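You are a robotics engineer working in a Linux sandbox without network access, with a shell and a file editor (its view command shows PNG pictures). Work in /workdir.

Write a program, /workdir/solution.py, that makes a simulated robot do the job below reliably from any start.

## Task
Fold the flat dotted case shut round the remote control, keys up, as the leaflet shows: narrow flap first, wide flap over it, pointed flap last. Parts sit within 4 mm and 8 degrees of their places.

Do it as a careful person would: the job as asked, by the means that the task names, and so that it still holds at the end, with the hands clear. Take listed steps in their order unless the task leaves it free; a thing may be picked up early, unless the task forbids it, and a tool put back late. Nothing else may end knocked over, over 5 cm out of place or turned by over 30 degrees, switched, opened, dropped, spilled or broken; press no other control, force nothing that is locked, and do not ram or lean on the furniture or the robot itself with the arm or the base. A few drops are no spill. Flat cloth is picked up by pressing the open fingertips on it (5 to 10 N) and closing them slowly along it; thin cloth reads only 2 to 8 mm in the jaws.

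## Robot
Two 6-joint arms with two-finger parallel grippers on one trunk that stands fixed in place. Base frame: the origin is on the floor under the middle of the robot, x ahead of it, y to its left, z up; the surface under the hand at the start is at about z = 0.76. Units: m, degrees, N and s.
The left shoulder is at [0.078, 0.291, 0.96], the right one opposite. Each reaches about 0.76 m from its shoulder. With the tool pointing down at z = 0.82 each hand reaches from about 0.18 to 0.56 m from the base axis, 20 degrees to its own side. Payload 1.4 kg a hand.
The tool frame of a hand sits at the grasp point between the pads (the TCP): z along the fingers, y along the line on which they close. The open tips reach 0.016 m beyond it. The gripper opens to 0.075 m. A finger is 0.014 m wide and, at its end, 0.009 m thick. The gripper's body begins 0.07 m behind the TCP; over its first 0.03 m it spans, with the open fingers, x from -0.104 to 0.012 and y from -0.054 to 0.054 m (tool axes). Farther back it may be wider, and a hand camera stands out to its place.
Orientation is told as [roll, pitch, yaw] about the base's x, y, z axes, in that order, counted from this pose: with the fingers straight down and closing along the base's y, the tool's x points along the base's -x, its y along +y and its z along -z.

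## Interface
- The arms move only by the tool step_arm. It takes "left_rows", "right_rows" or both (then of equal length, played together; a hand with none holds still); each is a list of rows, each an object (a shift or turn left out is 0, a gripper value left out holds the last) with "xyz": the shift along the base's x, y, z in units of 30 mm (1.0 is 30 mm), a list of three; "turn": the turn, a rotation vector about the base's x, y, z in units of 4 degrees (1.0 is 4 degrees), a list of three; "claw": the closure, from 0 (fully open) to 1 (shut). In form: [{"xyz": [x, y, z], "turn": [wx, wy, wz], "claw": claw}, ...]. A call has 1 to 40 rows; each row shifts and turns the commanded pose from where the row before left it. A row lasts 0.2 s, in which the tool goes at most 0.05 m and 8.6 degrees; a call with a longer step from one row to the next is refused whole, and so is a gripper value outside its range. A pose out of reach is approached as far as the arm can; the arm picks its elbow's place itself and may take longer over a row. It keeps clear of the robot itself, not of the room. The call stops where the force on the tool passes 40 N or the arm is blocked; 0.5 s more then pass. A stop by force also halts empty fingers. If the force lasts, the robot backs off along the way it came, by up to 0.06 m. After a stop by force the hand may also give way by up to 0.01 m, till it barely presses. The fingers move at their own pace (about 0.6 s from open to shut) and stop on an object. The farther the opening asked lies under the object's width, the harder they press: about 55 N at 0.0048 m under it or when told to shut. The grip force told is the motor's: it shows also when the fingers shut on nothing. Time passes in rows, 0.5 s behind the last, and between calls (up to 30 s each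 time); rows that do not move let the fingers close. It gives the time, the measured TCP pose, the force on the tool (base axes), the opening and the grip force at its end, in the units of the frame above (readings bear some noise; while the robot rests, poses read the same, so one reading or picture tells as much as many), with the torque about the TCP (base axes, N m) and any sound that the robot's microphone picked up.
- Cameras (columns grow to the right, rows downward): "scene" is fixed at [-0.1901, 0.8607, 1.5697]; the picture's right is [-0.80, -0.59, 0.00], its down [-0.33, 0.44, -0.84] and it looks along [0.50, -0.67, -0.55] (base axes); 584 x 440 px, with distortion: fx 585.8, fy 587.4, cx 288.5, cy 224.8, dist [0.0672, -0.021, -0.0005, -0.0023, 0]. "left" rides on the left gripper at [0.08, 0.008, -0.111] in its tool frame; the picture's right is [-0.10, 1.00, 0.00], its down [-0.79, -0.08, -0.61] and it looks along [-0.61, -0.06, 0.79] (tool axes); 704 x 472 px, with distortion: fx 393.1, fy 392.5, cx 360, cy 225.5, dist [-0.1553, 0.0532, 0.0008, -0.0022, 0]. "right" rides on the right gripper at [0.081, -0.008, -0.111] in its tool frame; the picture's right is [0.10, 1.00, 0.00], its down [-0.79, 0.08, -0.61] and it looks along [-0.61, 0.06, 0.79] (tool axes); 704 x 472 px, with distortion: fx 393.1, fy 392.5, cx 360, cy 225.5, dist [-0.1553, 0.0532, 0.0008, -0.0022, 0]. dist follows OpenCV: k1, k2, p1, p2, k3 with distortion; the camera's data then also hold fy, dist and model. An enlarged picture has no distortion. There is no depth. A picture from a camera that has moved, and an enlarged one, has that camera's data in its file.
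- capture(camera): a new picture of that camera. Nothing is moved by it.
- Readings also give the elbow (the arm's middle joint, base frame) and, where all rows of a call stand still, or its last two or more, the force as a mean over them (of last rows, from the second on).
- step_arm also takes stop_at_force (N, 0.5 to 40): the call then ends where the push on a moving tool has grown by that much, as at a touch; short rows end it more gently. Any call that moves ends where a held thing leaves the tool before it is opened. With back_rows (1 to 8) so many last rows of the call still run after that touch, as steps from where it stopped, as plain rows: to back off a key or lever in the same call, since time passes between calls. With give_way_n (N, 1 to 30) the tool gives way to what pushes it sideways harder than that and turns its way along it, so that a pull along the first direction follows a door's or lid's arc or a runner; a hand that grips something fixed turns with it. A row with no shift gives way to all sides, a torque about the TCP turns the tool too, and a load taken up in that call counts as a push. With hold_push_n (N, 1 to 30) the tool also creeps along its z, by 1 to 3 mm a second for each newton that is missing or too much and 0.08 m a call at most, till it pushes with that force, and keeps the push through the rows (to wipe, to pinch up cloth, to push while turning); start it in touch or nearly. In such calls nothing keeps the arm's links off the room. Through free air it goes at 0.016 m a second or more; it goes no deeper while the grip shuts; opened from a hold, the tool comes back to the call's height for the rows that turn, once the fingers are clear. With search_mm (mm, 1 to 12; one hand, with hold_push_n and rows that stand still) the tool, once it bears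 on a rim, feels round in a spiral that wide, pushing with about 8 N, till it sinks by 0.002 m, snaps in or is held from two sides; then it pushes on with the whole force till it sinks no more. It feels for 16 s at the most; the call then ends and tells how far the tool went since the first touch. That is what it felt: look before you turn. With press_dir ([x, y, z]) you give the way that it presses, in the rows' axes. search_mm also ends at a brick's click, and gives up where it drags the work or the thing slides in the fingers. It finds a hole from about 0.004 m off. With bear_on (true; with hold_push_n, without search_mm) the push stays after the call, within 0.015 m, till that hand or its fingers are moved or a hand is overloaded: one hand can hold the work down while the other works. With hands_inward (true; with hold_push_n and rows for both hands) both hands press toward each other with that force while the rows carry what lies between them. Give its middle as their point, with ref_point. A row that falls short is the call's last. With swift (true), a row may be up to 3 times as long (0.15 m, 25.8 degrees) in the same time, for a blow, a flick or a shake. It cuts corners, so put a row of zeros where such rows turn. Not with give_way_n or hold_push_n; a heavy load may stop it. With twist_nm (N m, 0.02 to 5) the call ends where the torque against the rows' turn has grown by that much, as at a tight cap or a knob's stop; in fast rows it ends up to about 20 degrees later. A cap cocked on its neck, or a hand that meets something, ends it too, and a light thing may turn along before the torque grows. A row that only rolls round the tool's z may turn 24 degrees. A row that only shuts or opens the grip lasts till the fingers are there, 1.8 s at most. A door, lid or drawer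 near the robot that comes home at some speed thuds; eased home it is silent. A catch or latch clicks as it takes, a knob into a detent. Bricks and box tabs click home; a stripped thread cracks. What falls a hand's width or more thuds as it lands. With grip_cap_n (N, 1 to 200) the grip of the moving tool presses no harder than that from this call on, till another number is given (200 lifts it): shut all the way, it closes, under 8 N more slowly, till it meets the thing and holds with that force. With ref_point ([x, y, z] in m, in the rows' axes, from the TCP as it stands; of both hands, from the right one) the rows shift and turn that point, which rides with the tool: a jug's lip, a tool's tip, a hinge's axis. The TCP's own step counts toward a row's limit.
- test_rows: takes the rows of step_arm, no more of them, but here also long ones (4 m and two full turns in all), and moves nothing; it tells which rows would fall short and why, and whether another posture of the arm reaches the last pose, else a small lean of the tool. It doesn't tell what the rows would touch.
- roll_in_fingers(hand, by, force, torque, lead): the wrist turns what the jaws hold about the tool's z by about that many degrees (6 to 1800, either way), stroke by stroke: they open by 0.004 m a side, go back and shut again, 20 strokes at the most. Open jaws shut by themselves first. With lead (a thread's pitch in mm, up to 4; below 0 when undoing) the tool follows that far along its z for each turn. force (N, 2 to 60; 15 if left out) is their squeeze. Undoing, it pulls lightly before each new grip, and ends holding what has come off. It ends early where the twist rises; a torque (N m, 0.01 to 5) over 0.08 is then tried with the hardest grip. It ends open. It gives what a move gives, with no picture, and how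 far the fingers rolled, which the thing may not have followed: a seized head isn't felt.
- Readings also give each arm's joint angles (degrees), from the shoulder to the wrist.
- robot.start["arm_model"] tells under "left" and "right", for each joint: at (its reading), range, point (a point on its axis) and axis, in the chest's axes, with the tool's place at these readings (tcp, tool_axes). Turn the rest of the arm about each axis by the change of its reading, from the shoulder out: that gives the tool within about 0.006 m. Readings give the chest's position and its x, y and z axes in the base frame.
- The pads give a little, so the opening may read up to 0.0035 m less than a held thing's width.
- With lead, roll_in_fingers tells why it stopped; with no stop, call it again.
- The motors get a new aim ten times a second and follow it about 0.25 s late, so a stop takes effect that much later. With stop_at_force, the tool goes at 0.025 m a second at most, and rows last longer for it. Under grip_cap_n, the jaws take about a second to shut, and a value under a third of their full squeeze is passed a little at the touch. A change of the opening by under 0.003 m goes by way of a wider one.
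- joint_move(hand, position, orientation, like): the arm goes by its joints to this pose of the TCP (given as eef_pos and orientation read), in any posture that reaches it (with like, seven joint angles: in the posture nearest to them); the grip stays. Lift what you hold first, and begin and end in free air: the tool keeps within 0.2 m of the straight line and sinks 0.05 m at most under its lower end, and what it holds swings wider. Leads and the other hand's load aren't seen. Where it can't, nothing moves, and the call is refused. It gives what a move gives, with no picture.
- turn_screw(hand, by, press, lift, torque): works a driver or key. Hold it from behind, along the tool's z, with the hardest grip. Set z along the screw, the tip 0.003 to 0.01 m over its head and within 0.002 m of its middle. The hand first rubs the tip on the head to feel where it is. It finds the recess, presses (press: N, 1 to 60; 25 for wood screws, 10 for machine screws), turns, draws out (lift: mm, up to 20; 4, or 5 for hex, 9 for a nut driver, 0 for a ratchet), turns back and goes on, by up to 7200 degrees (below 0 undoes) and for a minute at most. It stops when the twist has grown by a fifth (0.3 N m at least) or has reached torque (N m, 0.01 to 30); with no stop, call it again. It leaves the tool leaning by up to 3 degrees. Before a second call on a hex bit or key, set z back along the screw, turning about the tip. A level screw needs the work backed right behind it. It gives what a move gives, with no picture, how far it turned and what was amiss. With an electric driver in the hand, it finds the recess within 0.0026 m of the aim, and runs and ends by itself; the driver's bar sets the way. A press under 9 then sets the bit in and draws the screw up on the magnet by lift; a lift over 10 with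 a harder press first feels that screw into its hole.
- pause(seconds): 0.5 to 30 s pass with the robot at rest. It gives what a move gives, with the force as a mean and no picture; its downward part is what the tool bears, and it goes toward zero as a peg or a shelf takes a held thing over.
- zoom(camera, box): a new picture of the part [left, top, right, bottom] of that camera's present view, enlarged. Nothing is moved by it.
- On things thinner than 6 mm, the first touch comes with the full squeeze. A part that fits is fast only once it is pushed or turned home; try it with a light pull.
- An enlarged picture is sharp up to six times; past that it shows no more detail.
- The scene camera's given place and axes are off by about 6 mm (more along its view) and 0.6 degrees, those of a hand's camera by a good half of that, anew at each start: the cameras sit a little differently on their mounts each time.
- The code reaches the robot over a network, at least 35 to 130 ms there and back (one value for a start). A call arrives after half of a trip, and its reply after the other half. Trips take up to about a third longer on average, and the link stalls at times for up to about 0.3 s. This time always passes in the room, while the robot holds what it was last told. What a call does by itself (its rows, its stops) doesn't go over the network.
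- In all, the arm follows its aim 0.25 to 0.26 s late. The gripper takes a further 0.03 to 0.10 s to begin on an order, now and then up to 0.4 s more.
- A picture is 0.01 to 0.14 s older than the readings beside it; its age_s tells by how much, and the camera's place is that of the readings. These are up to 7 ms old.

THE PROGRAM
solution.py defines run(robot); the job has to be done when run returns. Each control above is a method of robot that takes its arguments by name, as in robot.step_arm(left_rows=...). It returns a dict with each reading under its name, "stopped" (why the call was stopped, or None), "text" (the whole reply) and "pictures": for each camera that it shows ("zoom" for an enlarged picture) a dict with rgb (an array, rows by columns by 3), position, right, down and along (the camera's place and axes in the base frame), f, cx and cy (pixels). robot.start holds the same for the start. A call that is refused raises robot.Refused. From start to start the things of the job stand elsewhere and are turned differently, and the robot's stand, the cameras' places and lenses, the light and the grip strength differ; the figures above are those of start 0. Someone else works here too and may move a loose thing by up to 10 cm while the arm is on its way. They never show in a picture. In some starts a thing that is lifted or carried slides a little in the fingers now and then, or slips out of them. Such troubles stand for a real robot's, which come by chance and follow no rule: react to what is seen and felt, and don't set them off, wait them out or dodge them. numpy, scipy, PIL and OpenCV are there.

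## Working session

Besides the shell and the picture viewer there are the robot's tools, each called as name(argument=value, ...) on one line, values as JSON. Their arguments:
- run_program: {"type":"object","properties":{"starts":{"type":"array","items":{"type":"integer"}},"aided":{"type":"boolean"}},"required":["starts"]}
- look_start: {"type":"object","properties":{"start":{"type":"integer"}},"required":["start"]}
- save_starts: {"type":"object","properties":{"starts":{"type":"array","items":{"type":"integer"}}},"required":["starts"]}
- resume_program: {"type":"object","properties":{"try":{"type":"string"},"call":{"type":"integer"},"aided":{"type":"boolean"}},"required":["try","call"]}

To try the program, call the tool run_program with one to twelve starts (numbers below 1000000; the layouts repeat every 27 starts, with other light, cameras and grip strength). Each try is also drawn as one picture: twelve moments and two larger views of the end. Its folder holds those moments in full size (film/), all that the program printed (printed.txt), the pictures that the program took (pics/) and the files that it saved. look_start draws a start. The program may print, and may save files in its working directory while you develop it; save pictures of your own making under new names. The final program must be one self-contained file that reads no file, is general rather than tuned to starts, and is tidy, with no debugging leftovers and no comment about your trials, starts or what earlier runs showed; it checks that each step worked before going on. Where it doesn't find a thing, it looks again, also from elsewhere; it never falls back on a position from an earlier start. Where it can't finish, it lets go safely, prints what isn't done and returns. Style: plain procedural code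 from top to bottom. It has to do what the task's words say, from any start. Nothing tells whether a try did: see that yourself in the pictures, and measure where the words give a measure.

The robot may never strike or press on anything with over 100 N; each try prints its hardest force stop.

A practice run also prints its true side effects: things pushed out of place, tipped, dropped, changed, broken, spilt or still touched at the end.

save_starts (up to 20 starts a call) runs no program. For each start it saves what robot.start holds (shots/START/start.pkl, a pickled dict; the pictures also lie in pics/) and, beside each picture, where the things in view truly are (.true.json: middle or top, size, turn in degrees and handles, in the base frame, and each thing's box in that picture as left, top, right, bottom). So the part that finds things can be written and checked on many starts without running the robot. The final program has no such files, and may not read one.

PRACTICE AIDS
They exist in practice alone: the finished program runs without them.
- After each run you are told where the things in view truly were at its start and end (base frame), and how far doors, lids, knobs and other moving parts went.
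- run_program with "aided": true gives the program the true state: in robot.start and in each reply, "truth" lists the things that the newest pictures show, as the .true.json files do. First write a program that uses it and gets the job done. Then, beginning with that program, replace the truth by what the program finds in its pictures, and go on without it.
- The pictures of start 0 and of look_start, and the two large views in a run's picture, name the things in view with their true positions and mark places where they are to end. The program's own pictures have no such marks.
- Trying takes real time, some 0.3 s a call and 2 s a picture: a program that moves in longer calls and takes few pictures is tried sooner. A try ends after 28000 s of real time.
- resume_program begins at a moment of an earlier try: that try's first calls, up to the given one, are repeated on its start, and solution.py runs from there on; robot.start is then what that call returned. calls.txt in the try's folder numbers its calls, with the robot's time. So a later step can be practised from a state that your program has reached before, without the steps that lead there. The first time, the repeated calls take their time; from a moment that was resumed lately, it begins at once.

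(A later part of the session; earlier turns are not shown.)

```bash
cd /workdir; cat src/p3_motion.py; cat src/p6_main.py
```

```text
# ---------------------------------------------------------------- moving

def start_up(robot):
    st.robot, st.reply = robot, robot.start
    st.x, st.P = np.zeros(len(STEP)), np.eye(len(STEP))
    st.present, st.remote_in, st.holding, st.glimpse, st.seen_by, st.arm = [], False, None, None, None, {}
    st.bare, st.free = np.zeros(MAP.shape[:2], bool), np.zeros(MAP.shape[:2], np.float32)
    assume(CREASES, 13.5, [4, 1.5, 4, 1.5, 1.5, 2, 1.5])
    assume(MOUNT["scene"], 0, [0.005, 0.005, 0.009, 0.5, 0.5, 0.5])
    for hand in SIDE:
        assume(MOUNT[hand], 0, [0.0022, 0.0022, 0.004, 0.25, 0.25, 0.25])
        assume(OFFSET[hand], 0, [1.8, 2.2, 2.2, 2.8, 1.8, 2.0])
        assume(SAG[hand], [0, 0.03, 0.03, 0.6, 0.4, 0], [0.01, 0.08, 0.08, 0.35, 0.6, 0.3])
        st.arm[hand] = SimpleNamespace(way=np.zeros(6), finger_fits=0, command=tool_read(hand))


def joints_now(hand):
    q = read_joints(hand, st.reply)
    return q + joint_error(hand, q, st.x)


def tool_now(hand):
    return forward(hand, joints_now(hand))


def tool_read(hand):
    return forward(hand, read_joints(hand, st.reply))


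def opening_now(hand):
    return st.reply[hand + "_grip_width"]


def play_rows(hand, rows, **options):
    """Send the rows. False where the arm stopped short of their end."""
    for first in range(0, len(rows), 40):
        st.reply = st.robot.step_arm(**{hand + "_rows": rows[first:first + 40]}, **options)
        if st.reply["stopped"] or "out of reach" in st.reply["text"]:
            st.arm[hand].command = tool_read(hand)
            return False
    return True


def rows_to(hand, q):
    """Rows that take the commanded pose to these joint readings."""
    arm = st.arm[hand]
    p, R = forward(hand, q)
    shift, turn = p - arm.command[0], spin_between(arm.command[1], R)
    n = int(max(norm(shift) / 0.045, norm(turn) / 8)) + 1
    arm.command = p, R
    return [{"xyz": list(shift / n / 0.03), "turn": list(turn / n / 4)} for _ in range(n)]


def reading_for(hand, q):
    return q - joint_error(hand, q - joint_error(hand, q, st.x), st.x)


def follow(hand, path, opening=None):
    """Run through these true joint angles, leading each joint by its friction in the way that it turns."""
    arm, rows, before = st.arm[hand], [], read_joints(hand, st.reply)
    for q in path:
        q = reading_for(hand, q)
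        way = np.where(abs(q - before) > 0.02, np.sign(q - before), arm.way)
        if ((way != arm.way) & (abs(q - before) > 0.12)).any() and len(path) > 1:
            rows += rows_to(hand, before + way * JOINT_PLAY)
        rows += rows_to(hand, q + way * JOINT_PLAY)
        arm.way, before = way, q
    if opening is not None:
        rows[0]["claw"] = claw_for(opening)
    return play_rows(hand, rows + [{}])


def between(start, end, step, turn):
    vector = spin_between(start[1], end[1])
    n = int(max(norm(end[0] - start[0]) / step, norm(vector) / turn)) + 1
    return [(start[0] + (end[0] - start[0]) * k / n, spin(vector * k / n) @ start[1]) for k in range(1, n + 1)]


def glide(hand, poses, step=0.012, turn=5):
    """Move the tool through these poses on straight lines."""
    poses = [tool_now(hand)] + list(poses)
    path = [inverse(hand, *pose) for a, b in zip(poses, poses[1:]) for pose in between(a, b, step, turn)]
    if any(q is None for q in path):
        raise Trouble("a move is out of reach")
    return follow(hand, path)


def nudge(hand, pose):
    """A small step of the fingertips to the pose that also makes up for what they are off by. The shoulder
    sticks most, so it is left at rest where the wrist is bent enough to stand in for it."""
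    arm, q = st.arm[hand], joints_now(hand)
    p, R, points, axes = chain(hand, q)
    tip = p + R[:, 2] * TIP
    effect = np.vstack([np.radians(np.cross(axes, tip - points)).T, axes.T * 0.0006])
    effect[:, 1] *= abs(q[3] + 14) < 25
    wish = np.r_[pose[0] + pose[1][:, 2] * TIP - tip, spin_between(R, pose[1]) * 0.0006]
    turn = 0.9 * np.linalg.solve(effect.T @ effect + 1e-7 * np.eye(6), effect.T @ wish)
    read = read_joints(hand, st.reply)
    command = np.clip(read_command(hand), read - JOINT_PLAY - 0.45, read + JOINT_PLAY + 0.45) + turn
    command[1] = read[1] + turn[1] + JOINT_PLAY[1] * np.clip(turn[1] / 0.15, -1, 1)
    arm.way = np.where(abs(turn) > 0.05, np.sign(turn), arm.way)
    play_rows(hand, rows_to(hand, command) + [{}])


def read_command(hand):
    q = inverse(hand, *st.arm[hand].command)
    return read_joints(hand, st.reply) if q is None else q


def settle(hand, pose, within=0.0013):
    for _ in range(5):
        if norm(tool_now(hand)[0] - pose[0]) > within:
            nudge(hand, pose)


def claw_for(opening):
    return float(np.clip(1 - opening / MAX_OPENING, 0, 1))


def set_jaws(hand, opening, force=200):
    play_rows(hand, [{"claw": claw_for(opening)}] * (5 if force < 200 else 2), grip_cap_n=force)


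def swing(hand, q, opening):
    """Go to these joint angles on a straight line in joint space, and learn from where the tool ends up."""
    arm, start = st.arm[hand], joints_now(hand)
    n = int(max(abs(q - start).max() / 7, norm(forward(hand, q)[0] - forward(hand, start)[0]) / 0.035)) + 1
    if not follow(hand, [start + (q - start) * k / n for k in range(1, n + 1)], opening):
        raise Trouble("the %s arm was stopped on its way" % hand)
    meant, got = forward(hand, reading_for(hand, q)), tool_read(hand)
    shift, turn = got[0] - meant[0], spin_between(meant[1], got[1])
    gain = 1 if norm(shift) > 0.02 or norm(turn) > 4 else 0.1
    arm.command = arm.command[0] + gain * shift, spin(gain * turn) @ arm.command[1]


# ---------------------------------------------------------------- the job

def survey():
    """Find the leaflet and the case, and let each hand learn from several views of the case how far it is off."""
    pic = take_picture("scene")
    st.present = [LEAFLET_BODY]
    find_on_table(pic, LEAFLET, [LEAFLET_BODY], leaflet_layers(pic), np.arange(90, 271, 3), 0.008)
    st.present = PANELS + [LEAFLET_BODY]
    find_on_table(pic, CASE, PANELS, case_layers(pic), np.arange(0, 360, 6), 0.007)
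    clear_hands()
    pic = take_picture("scene")
    result = fit(pic, st.present, st.x)
    if result.share > 0.55:
        adopt(result)
    note_free_table(pic)
    for hand in SIDE:
        seen = []
        for distance in (0.33, 0.25, 0.25, 0.3):
            seen.append(look_at_case([hand], distance, seen))
    assume_on_table(REMOTE, (0.53, -0.18), 0, 0.1, 90)
    look_at_remote()


def tries(count, failure):
    yield from range(count)
    raise Trouble(failure)


def bring_remote_in_reach(make_plans=remote_grips):
    for _ in tries(5, "the remote stays out of reach"):
        if REMOTE_BODY not in st.present or best_plan(make_plans()):
            return
        rake()
        find_remote()


def place_case():
    goal = choose_place()
    for attempt in tries(7, "the case can't be pulled to where the hands reach all round it"):
        off = norm(st.x[CASE[:2]] - goal[:2]) + abs(wrap(st.x[CASE[5]] - goal[2])) / 500
        if off < 0.012 or off < 0.03 and awkwardness(st.x[CASE[PLANAR]]) < awkwardness(goal) + 0.3:
            return
        drag(goal)


def lay_remote():
    for attempt in tries(9, "the remote does not get to its place in the case"):
        find_remote()
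        off = np.r_[(st.x[REMOTE] - st.x[CASE])[:3] @ euler(st.x[CASE[3:]]) - UP * FLOOR, wrap(st.x[REMOTE[5]] - st.x[CASE[5]])]
        if norm(off[:2]) < 0.0024 + 0.00015 * attempt and abs(off[2]) < 0.003 and abs(off[3]) < 1.6:
            st.remote_in = True
            assume(REMOTE, [off[0], off[1], FLOOR, 0, 0, off[3]], [0.001, 0.001, 0.0002, 0.1, 0.1, 0.5])
            return
        bring_remote_in_reach(remote_plans)
        carry_remote()


def lead(flap, side_to, leans):
    """Lift the flap if no hand can pinch it yet, else lead it and its side up."""
    if elevation(flap) < 58 or elevation(flap) < 72 and not best_plan(carry_plans(flap, side_to, leans)):
        push(flap, max(74, elevation(flap) + 18), 0.012)
    else:
        carry(flap, side_to, leans)


def raise_halfway(flap):
    """Raise a side by its flap until it can be pushed."""
    side = HINGE[flap][0]
    for _ in tries(7, "the %s does not stay up" % NAME[side]):
        if angle(side) > 38 and elevation(flap) > 88:
            return
        lead(flap, 55, [110, 100])


def stand(panel, aim, enough):
    for attempt in tries(7, "the %s does not stand" % NAME[panel]):
        if angle(panel) >= enough:
            return
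        if angle(panel) < 38:
            push(panel, 60, 0.005, bite=0.004, last=0.007, leans=(5, 10, 0, 15, 25))
        else:
            push(panel, aim + attempt / 2, 0.005, bite=0, leans=(15, 25, 5, 35))


def lay_down(flap, last, avoid=()):
    side = HINGE[flap][0]
    for attempt in tries(5, "the %s does not lie flat" % NAME[flap]):
        stand(side, 85, 78)
        if min(angle(flap) + 92, elevation(flap) + 3) > 176 or elevation(flap) > 178:
            return
        push(flap, min(angle(side), 90) + 90, 0.02 if flap == POINTED_FLAP else 0.012, last=last + 0.0005 * attempt,
             slide=0.007 + 0.003 * (angle(flap) < 40), leans=(0, 10, 20, -10, 30), avoid=avoid)


def open_wide_flap():
    """Raise the wide side by its flap, which stays upright so that the narrow flap can go under it."""
    for _ in tries(7, "the wide side does not rise with its flap open"):
        if angle(WIDE_SIDE) > 55 and angle(WIDE_FLAP) < 26 and 78 < elevation(WIDE_FLAP) < 118:
            return
        side = np.clip(angle(WIDE_SIDE), 80, 88)
        lead(WIDE_FLAP, side, [side + 8, side + 16])


def stand_sides():
    """Stand both long sides up, the narrow flap leaning in."""
    raise_halfway(NARROW_FLAP)
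    open_wide_flap()
    stand(WIDE_SIDE, 85.5, 83)
    raise_halfway(NARROW_FLAP)
    stand(NARROW_SIDE, 85.5, 83)


def shut_narrow_flap():
    """Press the flap down. If its side leans in then, draw the flap back with the fingertips on it."""
    if elevation(NARROW_FLAP) < 165:
        open_wide_flap()
    lay_down(NARROW_FLAP, 0.0, [WIDE_FLAP])
    for _ in range(3):
        if angle(NARROW_SIDE) > 92:
            push(NARROW_FLAP, 185, 0.024, bite=0.003, last=0.003, avoid=[WIDE_FLAP],
                 slide=2 * LENGTH[NARROW_SIDE] * np.radians(angle(NARROW_SIDE) - 88))


def shut_wide_flap():
    lay_down(WIDE_FLAP, 0.001)
    squeeze()
    lay_down(WIDE_FLAP, 0.001)


def look_again(hands, panel):
    doubt(crease(panel), 7)
    look_at_case(hands, panel=panel)


def stand_ends():
    stand(SHORT_END, 93, 85)
    raise_halfway(POINTED_FLAP)
    stand(HEAD_END, 93, 85)
    look_again(SIDE, SHORT_END)
    stand(SHORT_END, 93, 85)


def shut_pointed_flap():
    lay_down(POINTED_FLAP, 0.001)


def check_shut():
    """Look at the case from two sides and go over the folds again if one of them is off."""
    for _ in tries(3, "a fold is still off"):
        look_again(["left"], SHORT_END)
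        look_again(["right"], HEAD_END)
        off = np.array([angle(panel) - 90 for panel in (NARROW_SIDE, WIDE_SIDE, WIDE_FLAP, SHORT_END, HEAD_END, POINTED_FLAP)])
        if abs(off).max() < 6.5:
            return
        if abs(off[:3]).max() >= 6.5:
            shut_wide_flap()
        stand_ends()
        shut_pointed_flap()


def let_go():
    """Put down what a hand holds, open it and lift it clear."""
    for hand in SIDE:
        p, R = tool_now(hand)
        rows = lambda shift: [{"xyz": list(shift / 8 / 0.03)}] * 8
        if st.holding == hand:
            play_rows(hand, rows(UP * (TABLE_Z + TIP - p[2])), stop_at_force=8)
        if st.holding == hand or p[2] < summit(st.x) + TIP:
            set_jaws(hand, opening_now(hand) + 0.014)
            play_rows(hand, rows(-R[:, 2] * 0.03) + rows(UP * 0.05))
            st.arm[hand].command = tool_read(hand)
    st.holding = None
    jostled(st.x, metres=0.01, degrees=5)


def regroup():
    """After a setback, look at the case anew and pull it to a better place if it lies badly."""
    look_at_case(SIDE)
    if not st.remote_in:
        look_at_remote()
    if awkwardness(st.x[CASE[PLANAR]]) > 1.3:
        place_case()


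def carry_out(step):
    for attempt in range(3):
        try:
            if attempt and step is not survey:
                regroup()
            step()
            return True
        except (Trouble, st.robot.Refused) as setback:
            print("Setback:", setback)
            let_go()
    return False


def run(robot):
    start_up(robot)
    steps = [survey, bring_remote_in_reach, place_case, lay_remote, stand_sides, shut_narrow_flap, shut_wide_flap,
             stand_ends, shut_pointed_flap, check_shut, clear_hands]
    while steps and carry_out(steps[0]):
        steps.pop(0)
    print("Not done: " + ", ".join(step.__name__.replace("_", " ") for step in steps) if steps else "The case is shut.")
```

```bash
cd /workdir; cat src/p5_steps.py
```

```text
# ---------------------------------------------------------------- folding

TIP_MIDDLE = np.array([-0.0013, 0, TIP])
TIP_CORNERS = np.array([(a, b, TIP) for a in (0.0052, -0.0075) for b in (0.0065, -0.0065)])


def tip_pose(point, across, lean, flip, pitch):
    """The fingertips at the point, closing in the upright plane of across and coming in from the elevation lean.
    Flip turns the hand half round, and pitch tilts it about the line on which the fingers close."""
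    z, x = -ray_at(across, lean), flip * np.cross(UP, across)
    R = np.c_[x, np.cross(z, x), z] @ spin(Y * pitch)
    return point - R @ TIP_MIDDLE - z * 0.0062 * abs(np.sin(np.radians(pitch))), R


def grips(most=24):
    return product(SIDE, (1, -1), range(-most, most + 1, 12))


def jostled(after, touched=(), metres=0.004, degrees=2.0):
    """The case has been worked on: expect that state, but it may have shifted and its creases may have given."""
    st.x[CASE], st.x[CREASES] = after[CASE], after[CREASES]
    doubt(CASE[PLANAR], [metres, metres, degrees])
    doubt(CREASES, np.where(st.x[CREASES] < 75, [4, 2, 4, 2, 1, 2, 1], 1))
    doubt(crease(np.array(touched, int)), 9)
    if remote_shows():
        doubt(REMOTE[PLANAR], [0.0005, 0.0005, 0.3])


def reach_through(pose, length, points):
    """How far the points reach through the outer face of a panel."""
    out, _, inward = ((points - pose[1]) @ pose[0]).T
    return ((inward + SKIN) * (out > 0) * (out < length)).max(initial=0)


def push_plans(panel, end, under, bite=0.002, last=0.0, slide=0.0, leans=(10, 0, 20, -10, 30), avoid=()):
    """Ways of turning a panel to the elevation end with the shut fingers, their tips staying under its rim by so much.
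    They go bite deeper than a touch on the way and last deeper at the end, and slide toward the crease meanwhile.
    They lean outward by one of these angles, the first being the best."""
    solids, out, start = frames(st.x), outward(panel), elevation(panel)
    along, after = np.cross(UP, out), changed(crease(panel), min(angle(panel) + end - start, 88 if HINGE[panel][0] == BASE else 100))
    top = max(summit(st.x), summit(after))
    stages = np.linspace(start, end, int(abs(end - start) / 10) + 3)
    depths = np.interp(stages, (start, min(start + 15, stages[1]), end), (bite * 0.7 * (start < 20), bite, last))
    flaps = [child for child in HINGE if HINGE[child][0] == panel]
    for turn, lean, pitch in product((1, -1) if panel == POINTED_FLAP else (0, 1, -1), leans, (0, -15, 15, -30, 30)):
        R = spin(along * lean) @ spin(out * pitch) @ spin(UP * (heading(out) + 90 * turn)) @ DOWNWARD
        tips = TIP_CORNERS @ R.T
        front = tips[(tips @ out).argmin()]

        def touch(stage, gap, back=0.0):
            normal = ray_at(out, max(stage, 90 - lean) - 90)
            rim = solids[panel][1] + ray_at(out, stage) * LENGTH[panel] + ray_at(out, stage - 90) * SKIN
            p = rim - ray_at(out, max(stage, 90 - lean)) * (under + back) - front + along * ((front - tips.mean(0)) @ along)
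            p += normal * (gap - ((tips - front) @ normal).min())
            return p + UP * max(0, TABLE_Z + 0.002 - p[2] - tips[:, 2].min()), R

        def drawn_back(pose):
            p = above(pose, top)[0]
            return p + out * (p[2] - pose[0][2]) * np.tan(np.radians(max(lean, 0))), R

        fingers = touch(start, 0.003)[0] + SHUT_FINGERS @ R.T
        brush = sum(reach_through(solids[flap], LENGTH[flap], fingers) for flap in flaps)
        poses = [drawn_back(touch(start, 0.012)), lifted(touch(start, 0.012), 0.004), touch(start, 0.006)]
        poses += map(touch, stages, -depths, np.linspace(0, slide, len(stages)))
        poses += [touch(end, 0.008, slide), drawn_back(touch(end, 0.012, slide))]
        for hand in SIDE:
            yield Plan(hand, poses, 0.0, (abs(pitch) + abs(lean - leans[0])) / 60 + 200 * brush, avoid, after=after)


def push(panel, end, *where, **how):
    plan = approach(lambda: push_plans(panel, end, *where, **how), "fold the " + NAME[panel])
    hand, stages, parent = plan.hand, plan.poses[3:-2], HINGE[panel][0]
    glide(hand, plan.poses[:2], step=0.008)
    settle(hand, plan.poses[2], 0.0018)
    if (parent != BASE or end < 80) and len(stages) > 4:
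        nudge(hand, stages[0])
        glide(hand, stages[1:-2], step=0.004)
        stages = stages[-2:]
    for pose in stages + plan.poses[-3:-1]:
        nudge(hand, pose)
    glide(hand, plan.poses[-1:], step=0.008)
    jostled(plan.after, [panel])
    if parent != BASE:
        doubt(crease(parent), 4)
    look_at_case([hand], panel=panel)


def strokes(side, lean, side_to, lean_to, low=68, high=110):
    """Corners of a path of side angle and flap elevation on which only one of the two creases turns at a time."""
    corners = [(side, lean)]
    while abs(side_to - side) > 2 and len(corners) < 7:
        turn = np.clip(side_to - side, min(low - lean, 0), max(high - lean, 0))
        side, lean = side + turn, lean + turn
        corners.append((side, lean))
        lean = max(low, lean_to - side_to + side)
        corners.append((side, lean))
    return np.array(corners + [(side, lean_to)])


def carry_plans(flap, side_to, leans):
    """Ways of leading a pinched flap so that its side comes to that angle and the flap to one of these elevations."""
    side = HINGE[flap][0]
    out, hinge = outward(flap), frames(st.x)[side][1]
    held = lambda a, lean, back=0.0: hinge + ray_at(out, a) * LENGTH[side] + ray_at(out, lean) * (LENGTH[flap] - 0.018 + back)
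    for rank, lean_to in enumerate(leans):
        corners = strokes(angle(side), elevation(flap), side_to, lean_to)
        after = changed([crease(side), crease(flap)], [corners[-1, 0], lean_to - corners[-1, 0]])
        top = max(summit(st.x), summit(after))
        stages = [(held(*corners[0], 0.035), corners[0, 1]), (held(*corners[0]), corners[0, 1])]
        stages += [(held(a, lean) + UP * np.interp(a, (40, 70), (0.002, 0)), lean) for start, end in zip(corners, corners[1:])
                   for a, lean in np.linspace(start, end, int(abs(end - start).max() / 10 + 1.9))[1:]]
        stages.append((held(*corners[-1], 0.035), lean_to))
        for hand, flip, pitch in grips():
            poses = [tip_pose(point, out, lean, flip, pitch) for point, lean in stages]
            yield Plan(hand, [above(poses[0], top), *poses, above(poses[-1], top)], 0.018, abs(pitch) / 60 + rank / 4, after=after)


def carry(flap, side_to, leans):
    plan = approach(lambda: carry_plans(flap, side_to, leans), "lead the " + NAME[flap])
    hand = plan.hand
    glide(hand, plan.poses[:3], step=0.008)
    settle(hand, plan.poses[2])
    set_jaws(hand, 0, 10)
    glide(hand, plan.poses[3:-2], step=0.004, turn=3)
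    set_jaws(hand, 0.014)
    glide(hand, plan.poses[-2:], step=0.008)
    jostled(plan.after, [HINGE[flap][0], flap])
    look_at_case([hand], panel=HINGE[flap][0])


def squeeze_plans():
    """Ways of straddling the case with the open jaws."""
    across, top = outward(WIDE_SIDE), summit(st.x)
    edges = (outline_of([BASE, NARROW_SIDE, WIDE_SIDE, WIDE_FLAP], st.x) - st.x[CASE[:3]]) @ across
    middle = st.x[CASE[:3]] + across * (edges.min() + edges.max()) / 2 + UP * 0.004
    for (hand, flip, pitch), along in product(grips(), (0, -0.025, 0.025, -0.05, 0.05)):
        pose = tip_pose(middle + outward(HEAD_END) * along, across, 90, flip, pitch)
        if np.ptp(edges) < 0.069:
            yield Plan(hand, [above(pose, top), lifted(pose, 0.03), pose], MAX_OPENING, abs(pitch) / 60 + 6 * abs(along))


def squeeze():
    """Close the jaws round the case, which sets both long sides upright."""
    plan = approach(squeeze_plans, "squeeze the sides")
    hand = plan.hand
    glide(hand, plan.poses[:2], step=0.008)
    settle(hand, plan.poses[1])
    for height in (0.025, 0.02):
        nudge(hand, lifted(plan.poses[2], height))
    glide(hand, plan.poses[2:], step=0.005)
    for opening in (0.066, 0.0615, 0.0578, MAX_OPENING):
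        set_jaws(hand, opening)
    glide(hand, plan.poses[:1], step=0.008)
    jostled(st.x)
    if elevation(WIDE_FLAP) > 165:
        assume(crease(np.array([WIDE_SIDE, WIDE_FLAP])), [90, elevation(WIDE_FLAP) - 90], [1.5, 4])
    for side in (NARROW_SIDE, WIDE_SIDE):
        assume(crease(side), max(angle(side), 90), 2)
    look_at_case([hand])


# ---------------------------------------------------------------- moving the case and the remote

def moved(pose, start, end):
    """The pose carried along with a thing that goes from one place (x, y, yaw) to another."""
    R = spin(UP * (end[2] - start[2]))
    return np.r_[end[:2], 0] + R @ (pose[0] - np.r_[start[:2], 0]), R @ pose[1]


def ways_between(start, end, stops=()):
    """Paths of places (x, y, yaw) that turn either way round, all along or at one spot."""
    least = wrap(end[2] - start[2])
    for turn in [least] + [least - np.sign(least) * 360] * int(abs(least) > 90):
        last = [end[0], end[1], start[2] + turn]
        for corners in [[start, last]] + [[start, [x, y, start[2]], [x, y, last[2]], last] for x, y, *_ in (start, end, *stops)]:
            steps = [np.linspace(a, b, int(norm(np.subtract(b, a) / [0.03, 0.03, 15]) + 1.9))[1:] for a, b in zip(corners, corners[1:])]
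            yield np.vstack([start, *steps])


def length_of(way):
    return norm(np.diff(way, axis=0) / [1, 1, 400], axis=1).sum()


def room_gauge():
    """A function that tells how much room the case has at some places: to other things and the table's edge, and to the remote."""
    local = outline_of(PANELS, changed(CASE, 0))[::3]
    base = SOLIDS[BASE].points[::6]
    table = table_top()
    R, foot = frames(st.x)[LEAFLET_BODY]
    behind, aside, _ = ((MAP - foot) @ R).transpose(2, 0, 1)
    remote = map_of([REMOTE_BODY]) * (REMOTE_BODY in st.present)
    things = depth_in(((cv2.morphologyEx(st.free, cv2.MORPH_CLOSE, np.ones((5, 5))) > 0) | (table == 0))
                      & ((behind > 0) | (abs(aside) > 0.21)))
    edge, beside = depth_in(table), depth_in(remote == 0)

    def room(places):
        def least(image, points):
            turn = np.radians(places[:, 2:])
            x = places[:, :1] + np.cos(turn) * points[:, 0] - np.sin(turn) * points[:, 1]
            y = places[:, 1:2] + np.sin(turn) * points[:, 0] + np.cos(turn) * points[:, 1]
            return sample(image, np.dstack([y - MAP[0, 0, 1], x - MAP[0, 0, 0]]) / CELL).min(1)
        return np.minimum(least(things, local), least(edge, base)), least(beside, local)

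    return room


def drag_plans(way):
    """Ways of pulling the case along that path, or its beginning, by the edges of one of its ends."""
    solids, along = frames(st.x), outward(HEAD_END)
    for end, (hand, flip, pitch) in product((SHORT_END, HEAD_END), grips(36)):
        point = solids[end][1] + ray_at(outward(end), min(angle(end), 60)) * 0.018
        grip = tip_pose(np.r_[point[:2], TABLE_Z], np.cross(UP, along), 90, flip, pitch)
        poses = [above(grip, summit(st.x)), grip]
        if ease(Plan(hand, poses, avoid=[NARROW_SIDE, NARROW_FLAP, WIDE_SIDE, WIDE_FLAP]), solids) < 0.15:
            continue
        for place in way:
            pose = lifted(moved(grip, way[0], place), 0.001)
            if ease(Plan(hand, [pose, above(pose, summit(st.x))]), solids) < 0.15:
                break
            poses.append(pose)
        done = len(poses) - 2
        if done > 1:
            yield Plan(hand, poses + [above(poses[-1], summit(st.x))], cost=abs(pitch) / 90 + (end == HEAD_END) / 10
                       + (done < len(way)) * (0.5 + 3 * length_of(way[done - 1:])), after=changed(CASE[PLANAR], way[done - 1]))


def best_way(goal, room):
    """The path for the case to that place and what it costs."""
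    def cost(way):
        things, remote = room(way)
        return (length_of(way) + 40 * max(0, min(things[0], 0.015) - things.min()) + 10 * max(0, min(remote[0], 0.01) - remote.min()))

    stops = goal[:2] + np.array(list(product((-0.05, 0, 0.05), (-0.1, -0.05, 0, 0.05))))
    return min(((cost(way), way) for way in ways_between(st.x[CASE[PLANAR]], goal, stops)), key=lambda pair: pair[0])


def drag(goal):
    plan = approach(lambda: drag_plans(best_way(goal, room_gauge())[1]), "pull the case")
    hand = plan.hand
    glide(hand, plan.poses[:1] + [lifted(plan.poses[1], 0.004)], step=0.008)
    settle(hand, lifted(plan.poses[1], 0.004))
    glide(hand, plan.poses[1:2], step=0.003)
    set_jaws(hand, 0, 20)
    if opening_now(hand) > 0.045:
        glide(hand, plan.poses[2:-1], step=0.008, turn=3)
        jostled(plan.after, metres=0.008, degrees=3)
    set_jaws(hand, MAX_OPENING)
    glide(hand, [above(tool_now(hand), summit(st.x))])
    look_at_case([hand])


REMOTE_JAWS = 0.066
REMOTE_LIFT = 0.06
REMOTE_STOPS = list(product((0.34, 0.42), (-0.22, -0.1, 0.05)))
REMOTE_RIM = SOLIDS[REMOTE_BODY].points[::5]


def remote_grips():
    solids = frames(st.x)
    for hand, flip, pitch in grips(48):
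        grip = tip_pose(solids[REMOTE_BODY][1] + UP * 0.003, spin(UP * remote_place()[2])[:, 1], 90, flip, pitch)
        plan = Plan(hand, [lifted(grip, 0.06), grip], REMOTE_JAWS, abs(pitch) / 90)
        if ease(plan, solids) > 0.2:
            yield plan


def remote_plans():
    """Ways of carrying the remote into the case; the wrong way round only where the wrist can't do better."""
    solids, start = frames(st.x), remote_place()
    rise = TABLE_Z + FLOOR + REMOTE_LIFT - solids[REMOTE_BODY][1][2]
    at_hand = list(remote_grips())
    for turned in (0, 180):
        for way in ways_between(start, st.x[CASE[PLANAR]] + [0, 0, turned], REMOTE_STOPS):
            rims = np.vstack([np.r_[x, y, TABLE_Z + REMOTE_LIFT] + REMOTE_RIM @ spin(UP * yaw).T for x, y, yaw in way])
            for grip in at_hand if gap_to([LEAFLET_BODY], solids, rims) > 0.01 else []:
                last = moved(grip.poses[1], start, way[-1])
                if ease(Plan(grip.hand, [lifted(last, rise)]), solids) > 0:
                    poses = [lifted(moved(grip.poses[1], start, place), rise) for place in way] + [lifted(last, rise - REMOTE_LIFT)]
                    yield Plan(grip.hand, grip.poses + poses, REMOTE_JAWS, grip.cost + turned / 120 + length_of(way) / 2,
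                               turned=turned, after=way[-1, 2])


def handy_spot():
    """A free spot near the remote that lies well within an arm's reach."""
    solids, spots = frames(st.x), MAP[20:50:2, 25:95:2].reshape(-1, 3)
    free = on_map(depth_in(cv2.morphologyEx(st.free, cv2.MORPH_CLOSE, np.ones((5, 5)))), spots)
    reach = np.min([norm((spots - JOINT_AT[0] - Y * 0.3 * s)[:, :2], axis=1) for s in SIDE.values()], axis=0)
    gaps = np.array([[gap_to(parts, solids, spot[None]) for parts in (PANELS, [LEAFLET_BODY])] for spot in spots])
    crowding = np.maximum(0, [0.06, 0.12, 0.06] - np.c_[gaps, free]).sum(1)
    return spots[(abs(reach - 0.38) + 2 * crowding + 0.4 * norm(spots - solids[REMOTE_BODY][1], axis=1)).argmin()]


def rake_plans(goal):
    """Ways of drawing the remote toward a spot with the shut fingertips on a part of its top that has no keys."""
    axes, middle = frames(st.x)[REMOTE_BODY]
    for hand, u, aside, lean, turn in product(SIDE, (0.058, -0.074), (0, 30, -30), (0, 15, 30, 40, 50), (0, 45, -45, 90, -90)):
        spot = middle + axes @ [u, 0, REMOTE_TOP]
        pull = spin(UP * (heading(goal - middle) + aside))[:, 0] * np.clip(norm(goal - middle), 0.04, 0.1)
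        R = euler([0, -lean, heading(spot - JOINT_AT[0] - Y * 0.3 * SIDE[hand])]) @ spin(UP * turn) @ DOWNWARD
        tips = TIP_CORNERS @ R.T
        start = spot - np.r_[tips.mean(0)[:2], tips[:, 2].min()]
        steps = [UP * 0.035, UP * 0.006, -UP * 0.006, pull - UP * 0.006, pull + UP * 0.04]
        yield Plan(hand, [(start + step, R) for step in steps], 0.0, lean / 150 + abs(aside) / 100 + 3 * norm(spot - goal),
                   PANELS, after=remote_place() + pull * 0.7)


def rake():
    plan = approach(lambda: rake_plans(handy_spot()), "draw the remote nearer", for_remote=True)
    glide(plan.hand, plan.poses[:2], step=0.008)
    settle(plan.hand, plan.poses[1])
    glide(plan.hand, plan.poses[2:4], step=0.005)
    glide(plan.hand, plan.poses[4:])
    assume_on_table(REMOTE, plan.after, plan.after[2], 0.03, 30)


def holds_remote(hand):
    return 0.04 < opening_now(hand) < 0.05


def carry_remote():
    plan = approach(remote_plans, "pick up the remote", for_remote=True)
    hand = plan.hand
    glide(hand, plan.poses[:2], step=0.008)
    if tool_now(hand)[0][2] > plan.poses[1][0][2] + 0.008:
        glide(hand, plan.poses[:1])
        return
    settle(hand, plan.poses[1])
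    set_jaws(hand, 0, 25)
    st.holding = hand
    p, R = tool_now(hand)
    seat = (st.x[REMOTE[:3]] - p) @ R * [1, 0, 1]
    if holds_remote(hand) and glide(hand, plan.poses[2:-1]) and holds_remote(hand):
        set_remote_down(plan, seat)
    else:
        assume_remote_lies(tool_now(hand)[0], heading(tool_now(hand)[1][:, 0]), 0.03, 20)
    set_jaws(hand, 0.058)
    st.holding = None
    glide(hand, [above(tool_now(hand), summit(st.x))])
    jostled(st.x, metres=0.002, degrees=1)


def set_remote_down(plan, seat):
    """Hold the remote just over the base, see how it lies to the case, and lower it onto its place."""
    hand = plan.hand
    glide(hand, [lifted(plan.poses[-1], 0.016)], step=0.008)
    p, R = tool_now(hand)
    assume(REMOTE, np.r_[p + R @ seat, 0, 0, plan.after], [0.0012, 0.0012, 0.001, 1, 3, 1.5])
    doubt(crease(np.array([NARROW_SIDE, WIDE_SIDE])), 8)
    result = fit(take_picture(hand), PANELS + [REMOTE_BODY], st.x)
    if result.share > 0.6:
        adopt(result)
    place = st.x[CASE[PLANAR]] + [0, 0, 180 * round((remote_place()[2] - st.x[CASE[5]]) / 180)]
    pose = lifted(moved(tool_now(hand), remote_place(), place), TABLE_Z + FLOOR - st.x[REMOTE[2]])
    glide(hand, [lifted(pose, 0.005)], step=0.003)
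    settle(hand, lifted(pose, 0.0025), 0.001)
    assume(REMOTE, [place[0], place[1], TABLE_Z + FLOOR, 0, 0, place[2]], [0.003, 0.003, 0.0005, 0.3, 0.3, 2])


# ---------------------------------------------------------------- choosing where to work

FLAT, BENT = [8, 14, 8, 14, 14, 10, 14], [2, 63, 2, 63, 14, 5, 63]
TRIALS = [(BENT, lambda: carry_plans(POINTED_FLAP, 55, [110, 100])),
          (FLAT, lambda: push_plans(WIDE_FLAP, 74, 0.012)),
          (FLAT, lambda: push_plans(NARROW_FLAP, 74, 0.012)),
          (FLAT, lambda: push_plans(POINTED_FLAP, 74, 0.012)),
          (FLAT, lambda: push_plans(SHORT_END, 94, 0.005)),
          (BENT, lambda: carry_plans(WIDE_FLAP, 80, [88, 96])),
          (BENT, lambda: carry_plans(NARROW_FLAP, 55, [110, 100]))]


def plan_in(state, make_plans):
    known, st.x = st.x, state
    plan = best_plan(make_plans(), cost_a_degree=0)
    st.x = known
    return plan


def awkwardness(place, limit=9):
    """How hard the most demanding moves would be with the case at this place."""
    state, worst = changed(CASE[PLANAR], place), 0
    for creases, make_plans in TRIALS:
        plan = plan_in(changed(CREASES, creases, state), make_plans)
        if not plan or 1 - plan.worth > limit:
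            return 99
        worst = max(worst, 1 - plan.worth)
    plan = None if st.remote_in else plan_in(state, remote_plans)
    if st.remote_in or plan and not plan.turned:
        return worst
    again = plan_in(changed(REMOTE, np.r_[place[:2], TABLE_Z + FLOOR, 0, 0, place[2] + 180], state), remote_plans)
    return worst + (0.3 if again and not again.turned else 3) + 0.3 * (not plan)


def choose_place():
    """A free place where the case lies lengthwise for one arm and crosswise for the other, and that it can be pulled to."""
    room, places = room_gauge(), []
    for x, y, hand, turn in product((0.37, 0.395, 0.42), np.arange(-0.18, 0.19, 0.02), SIDE, (-12, 0, 12, 168, 180, 192)):
        yaw = heading([x - 0.06, y - 0.3 * SIDE[hand]]) + turn
        places.append([x, y, yaw] - spin(UP * yaw)[:, 0] * 0.05)
    things, remote = room(np.array(places))
    crowding = 30 * np.maximum(0, 0.015 - things) + 20 * np.maximum(0, 0.03 - remote)
    costs = [(crowding[k] + best_way(places[k], room)[0] / 2, k) for k in np.argsort(crowding, kind="stable")
             if crowding[k] < max(np.sort(crowding)[60], 0.05)]
    best = (9, None)
    for rank, (cost, k) in enumerate(sorted(costs)):
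        if cost + 0.65 + max(0, rank - 30) / 30 < best[0]:
            best = min(best, (cost + awkwardness(places[k], best[0] - cost), k), key=lambda pair: pair[0])
    if best[1] is None:
        raise Trouble("there is no free place to work at")
    return places[best[1]]
```

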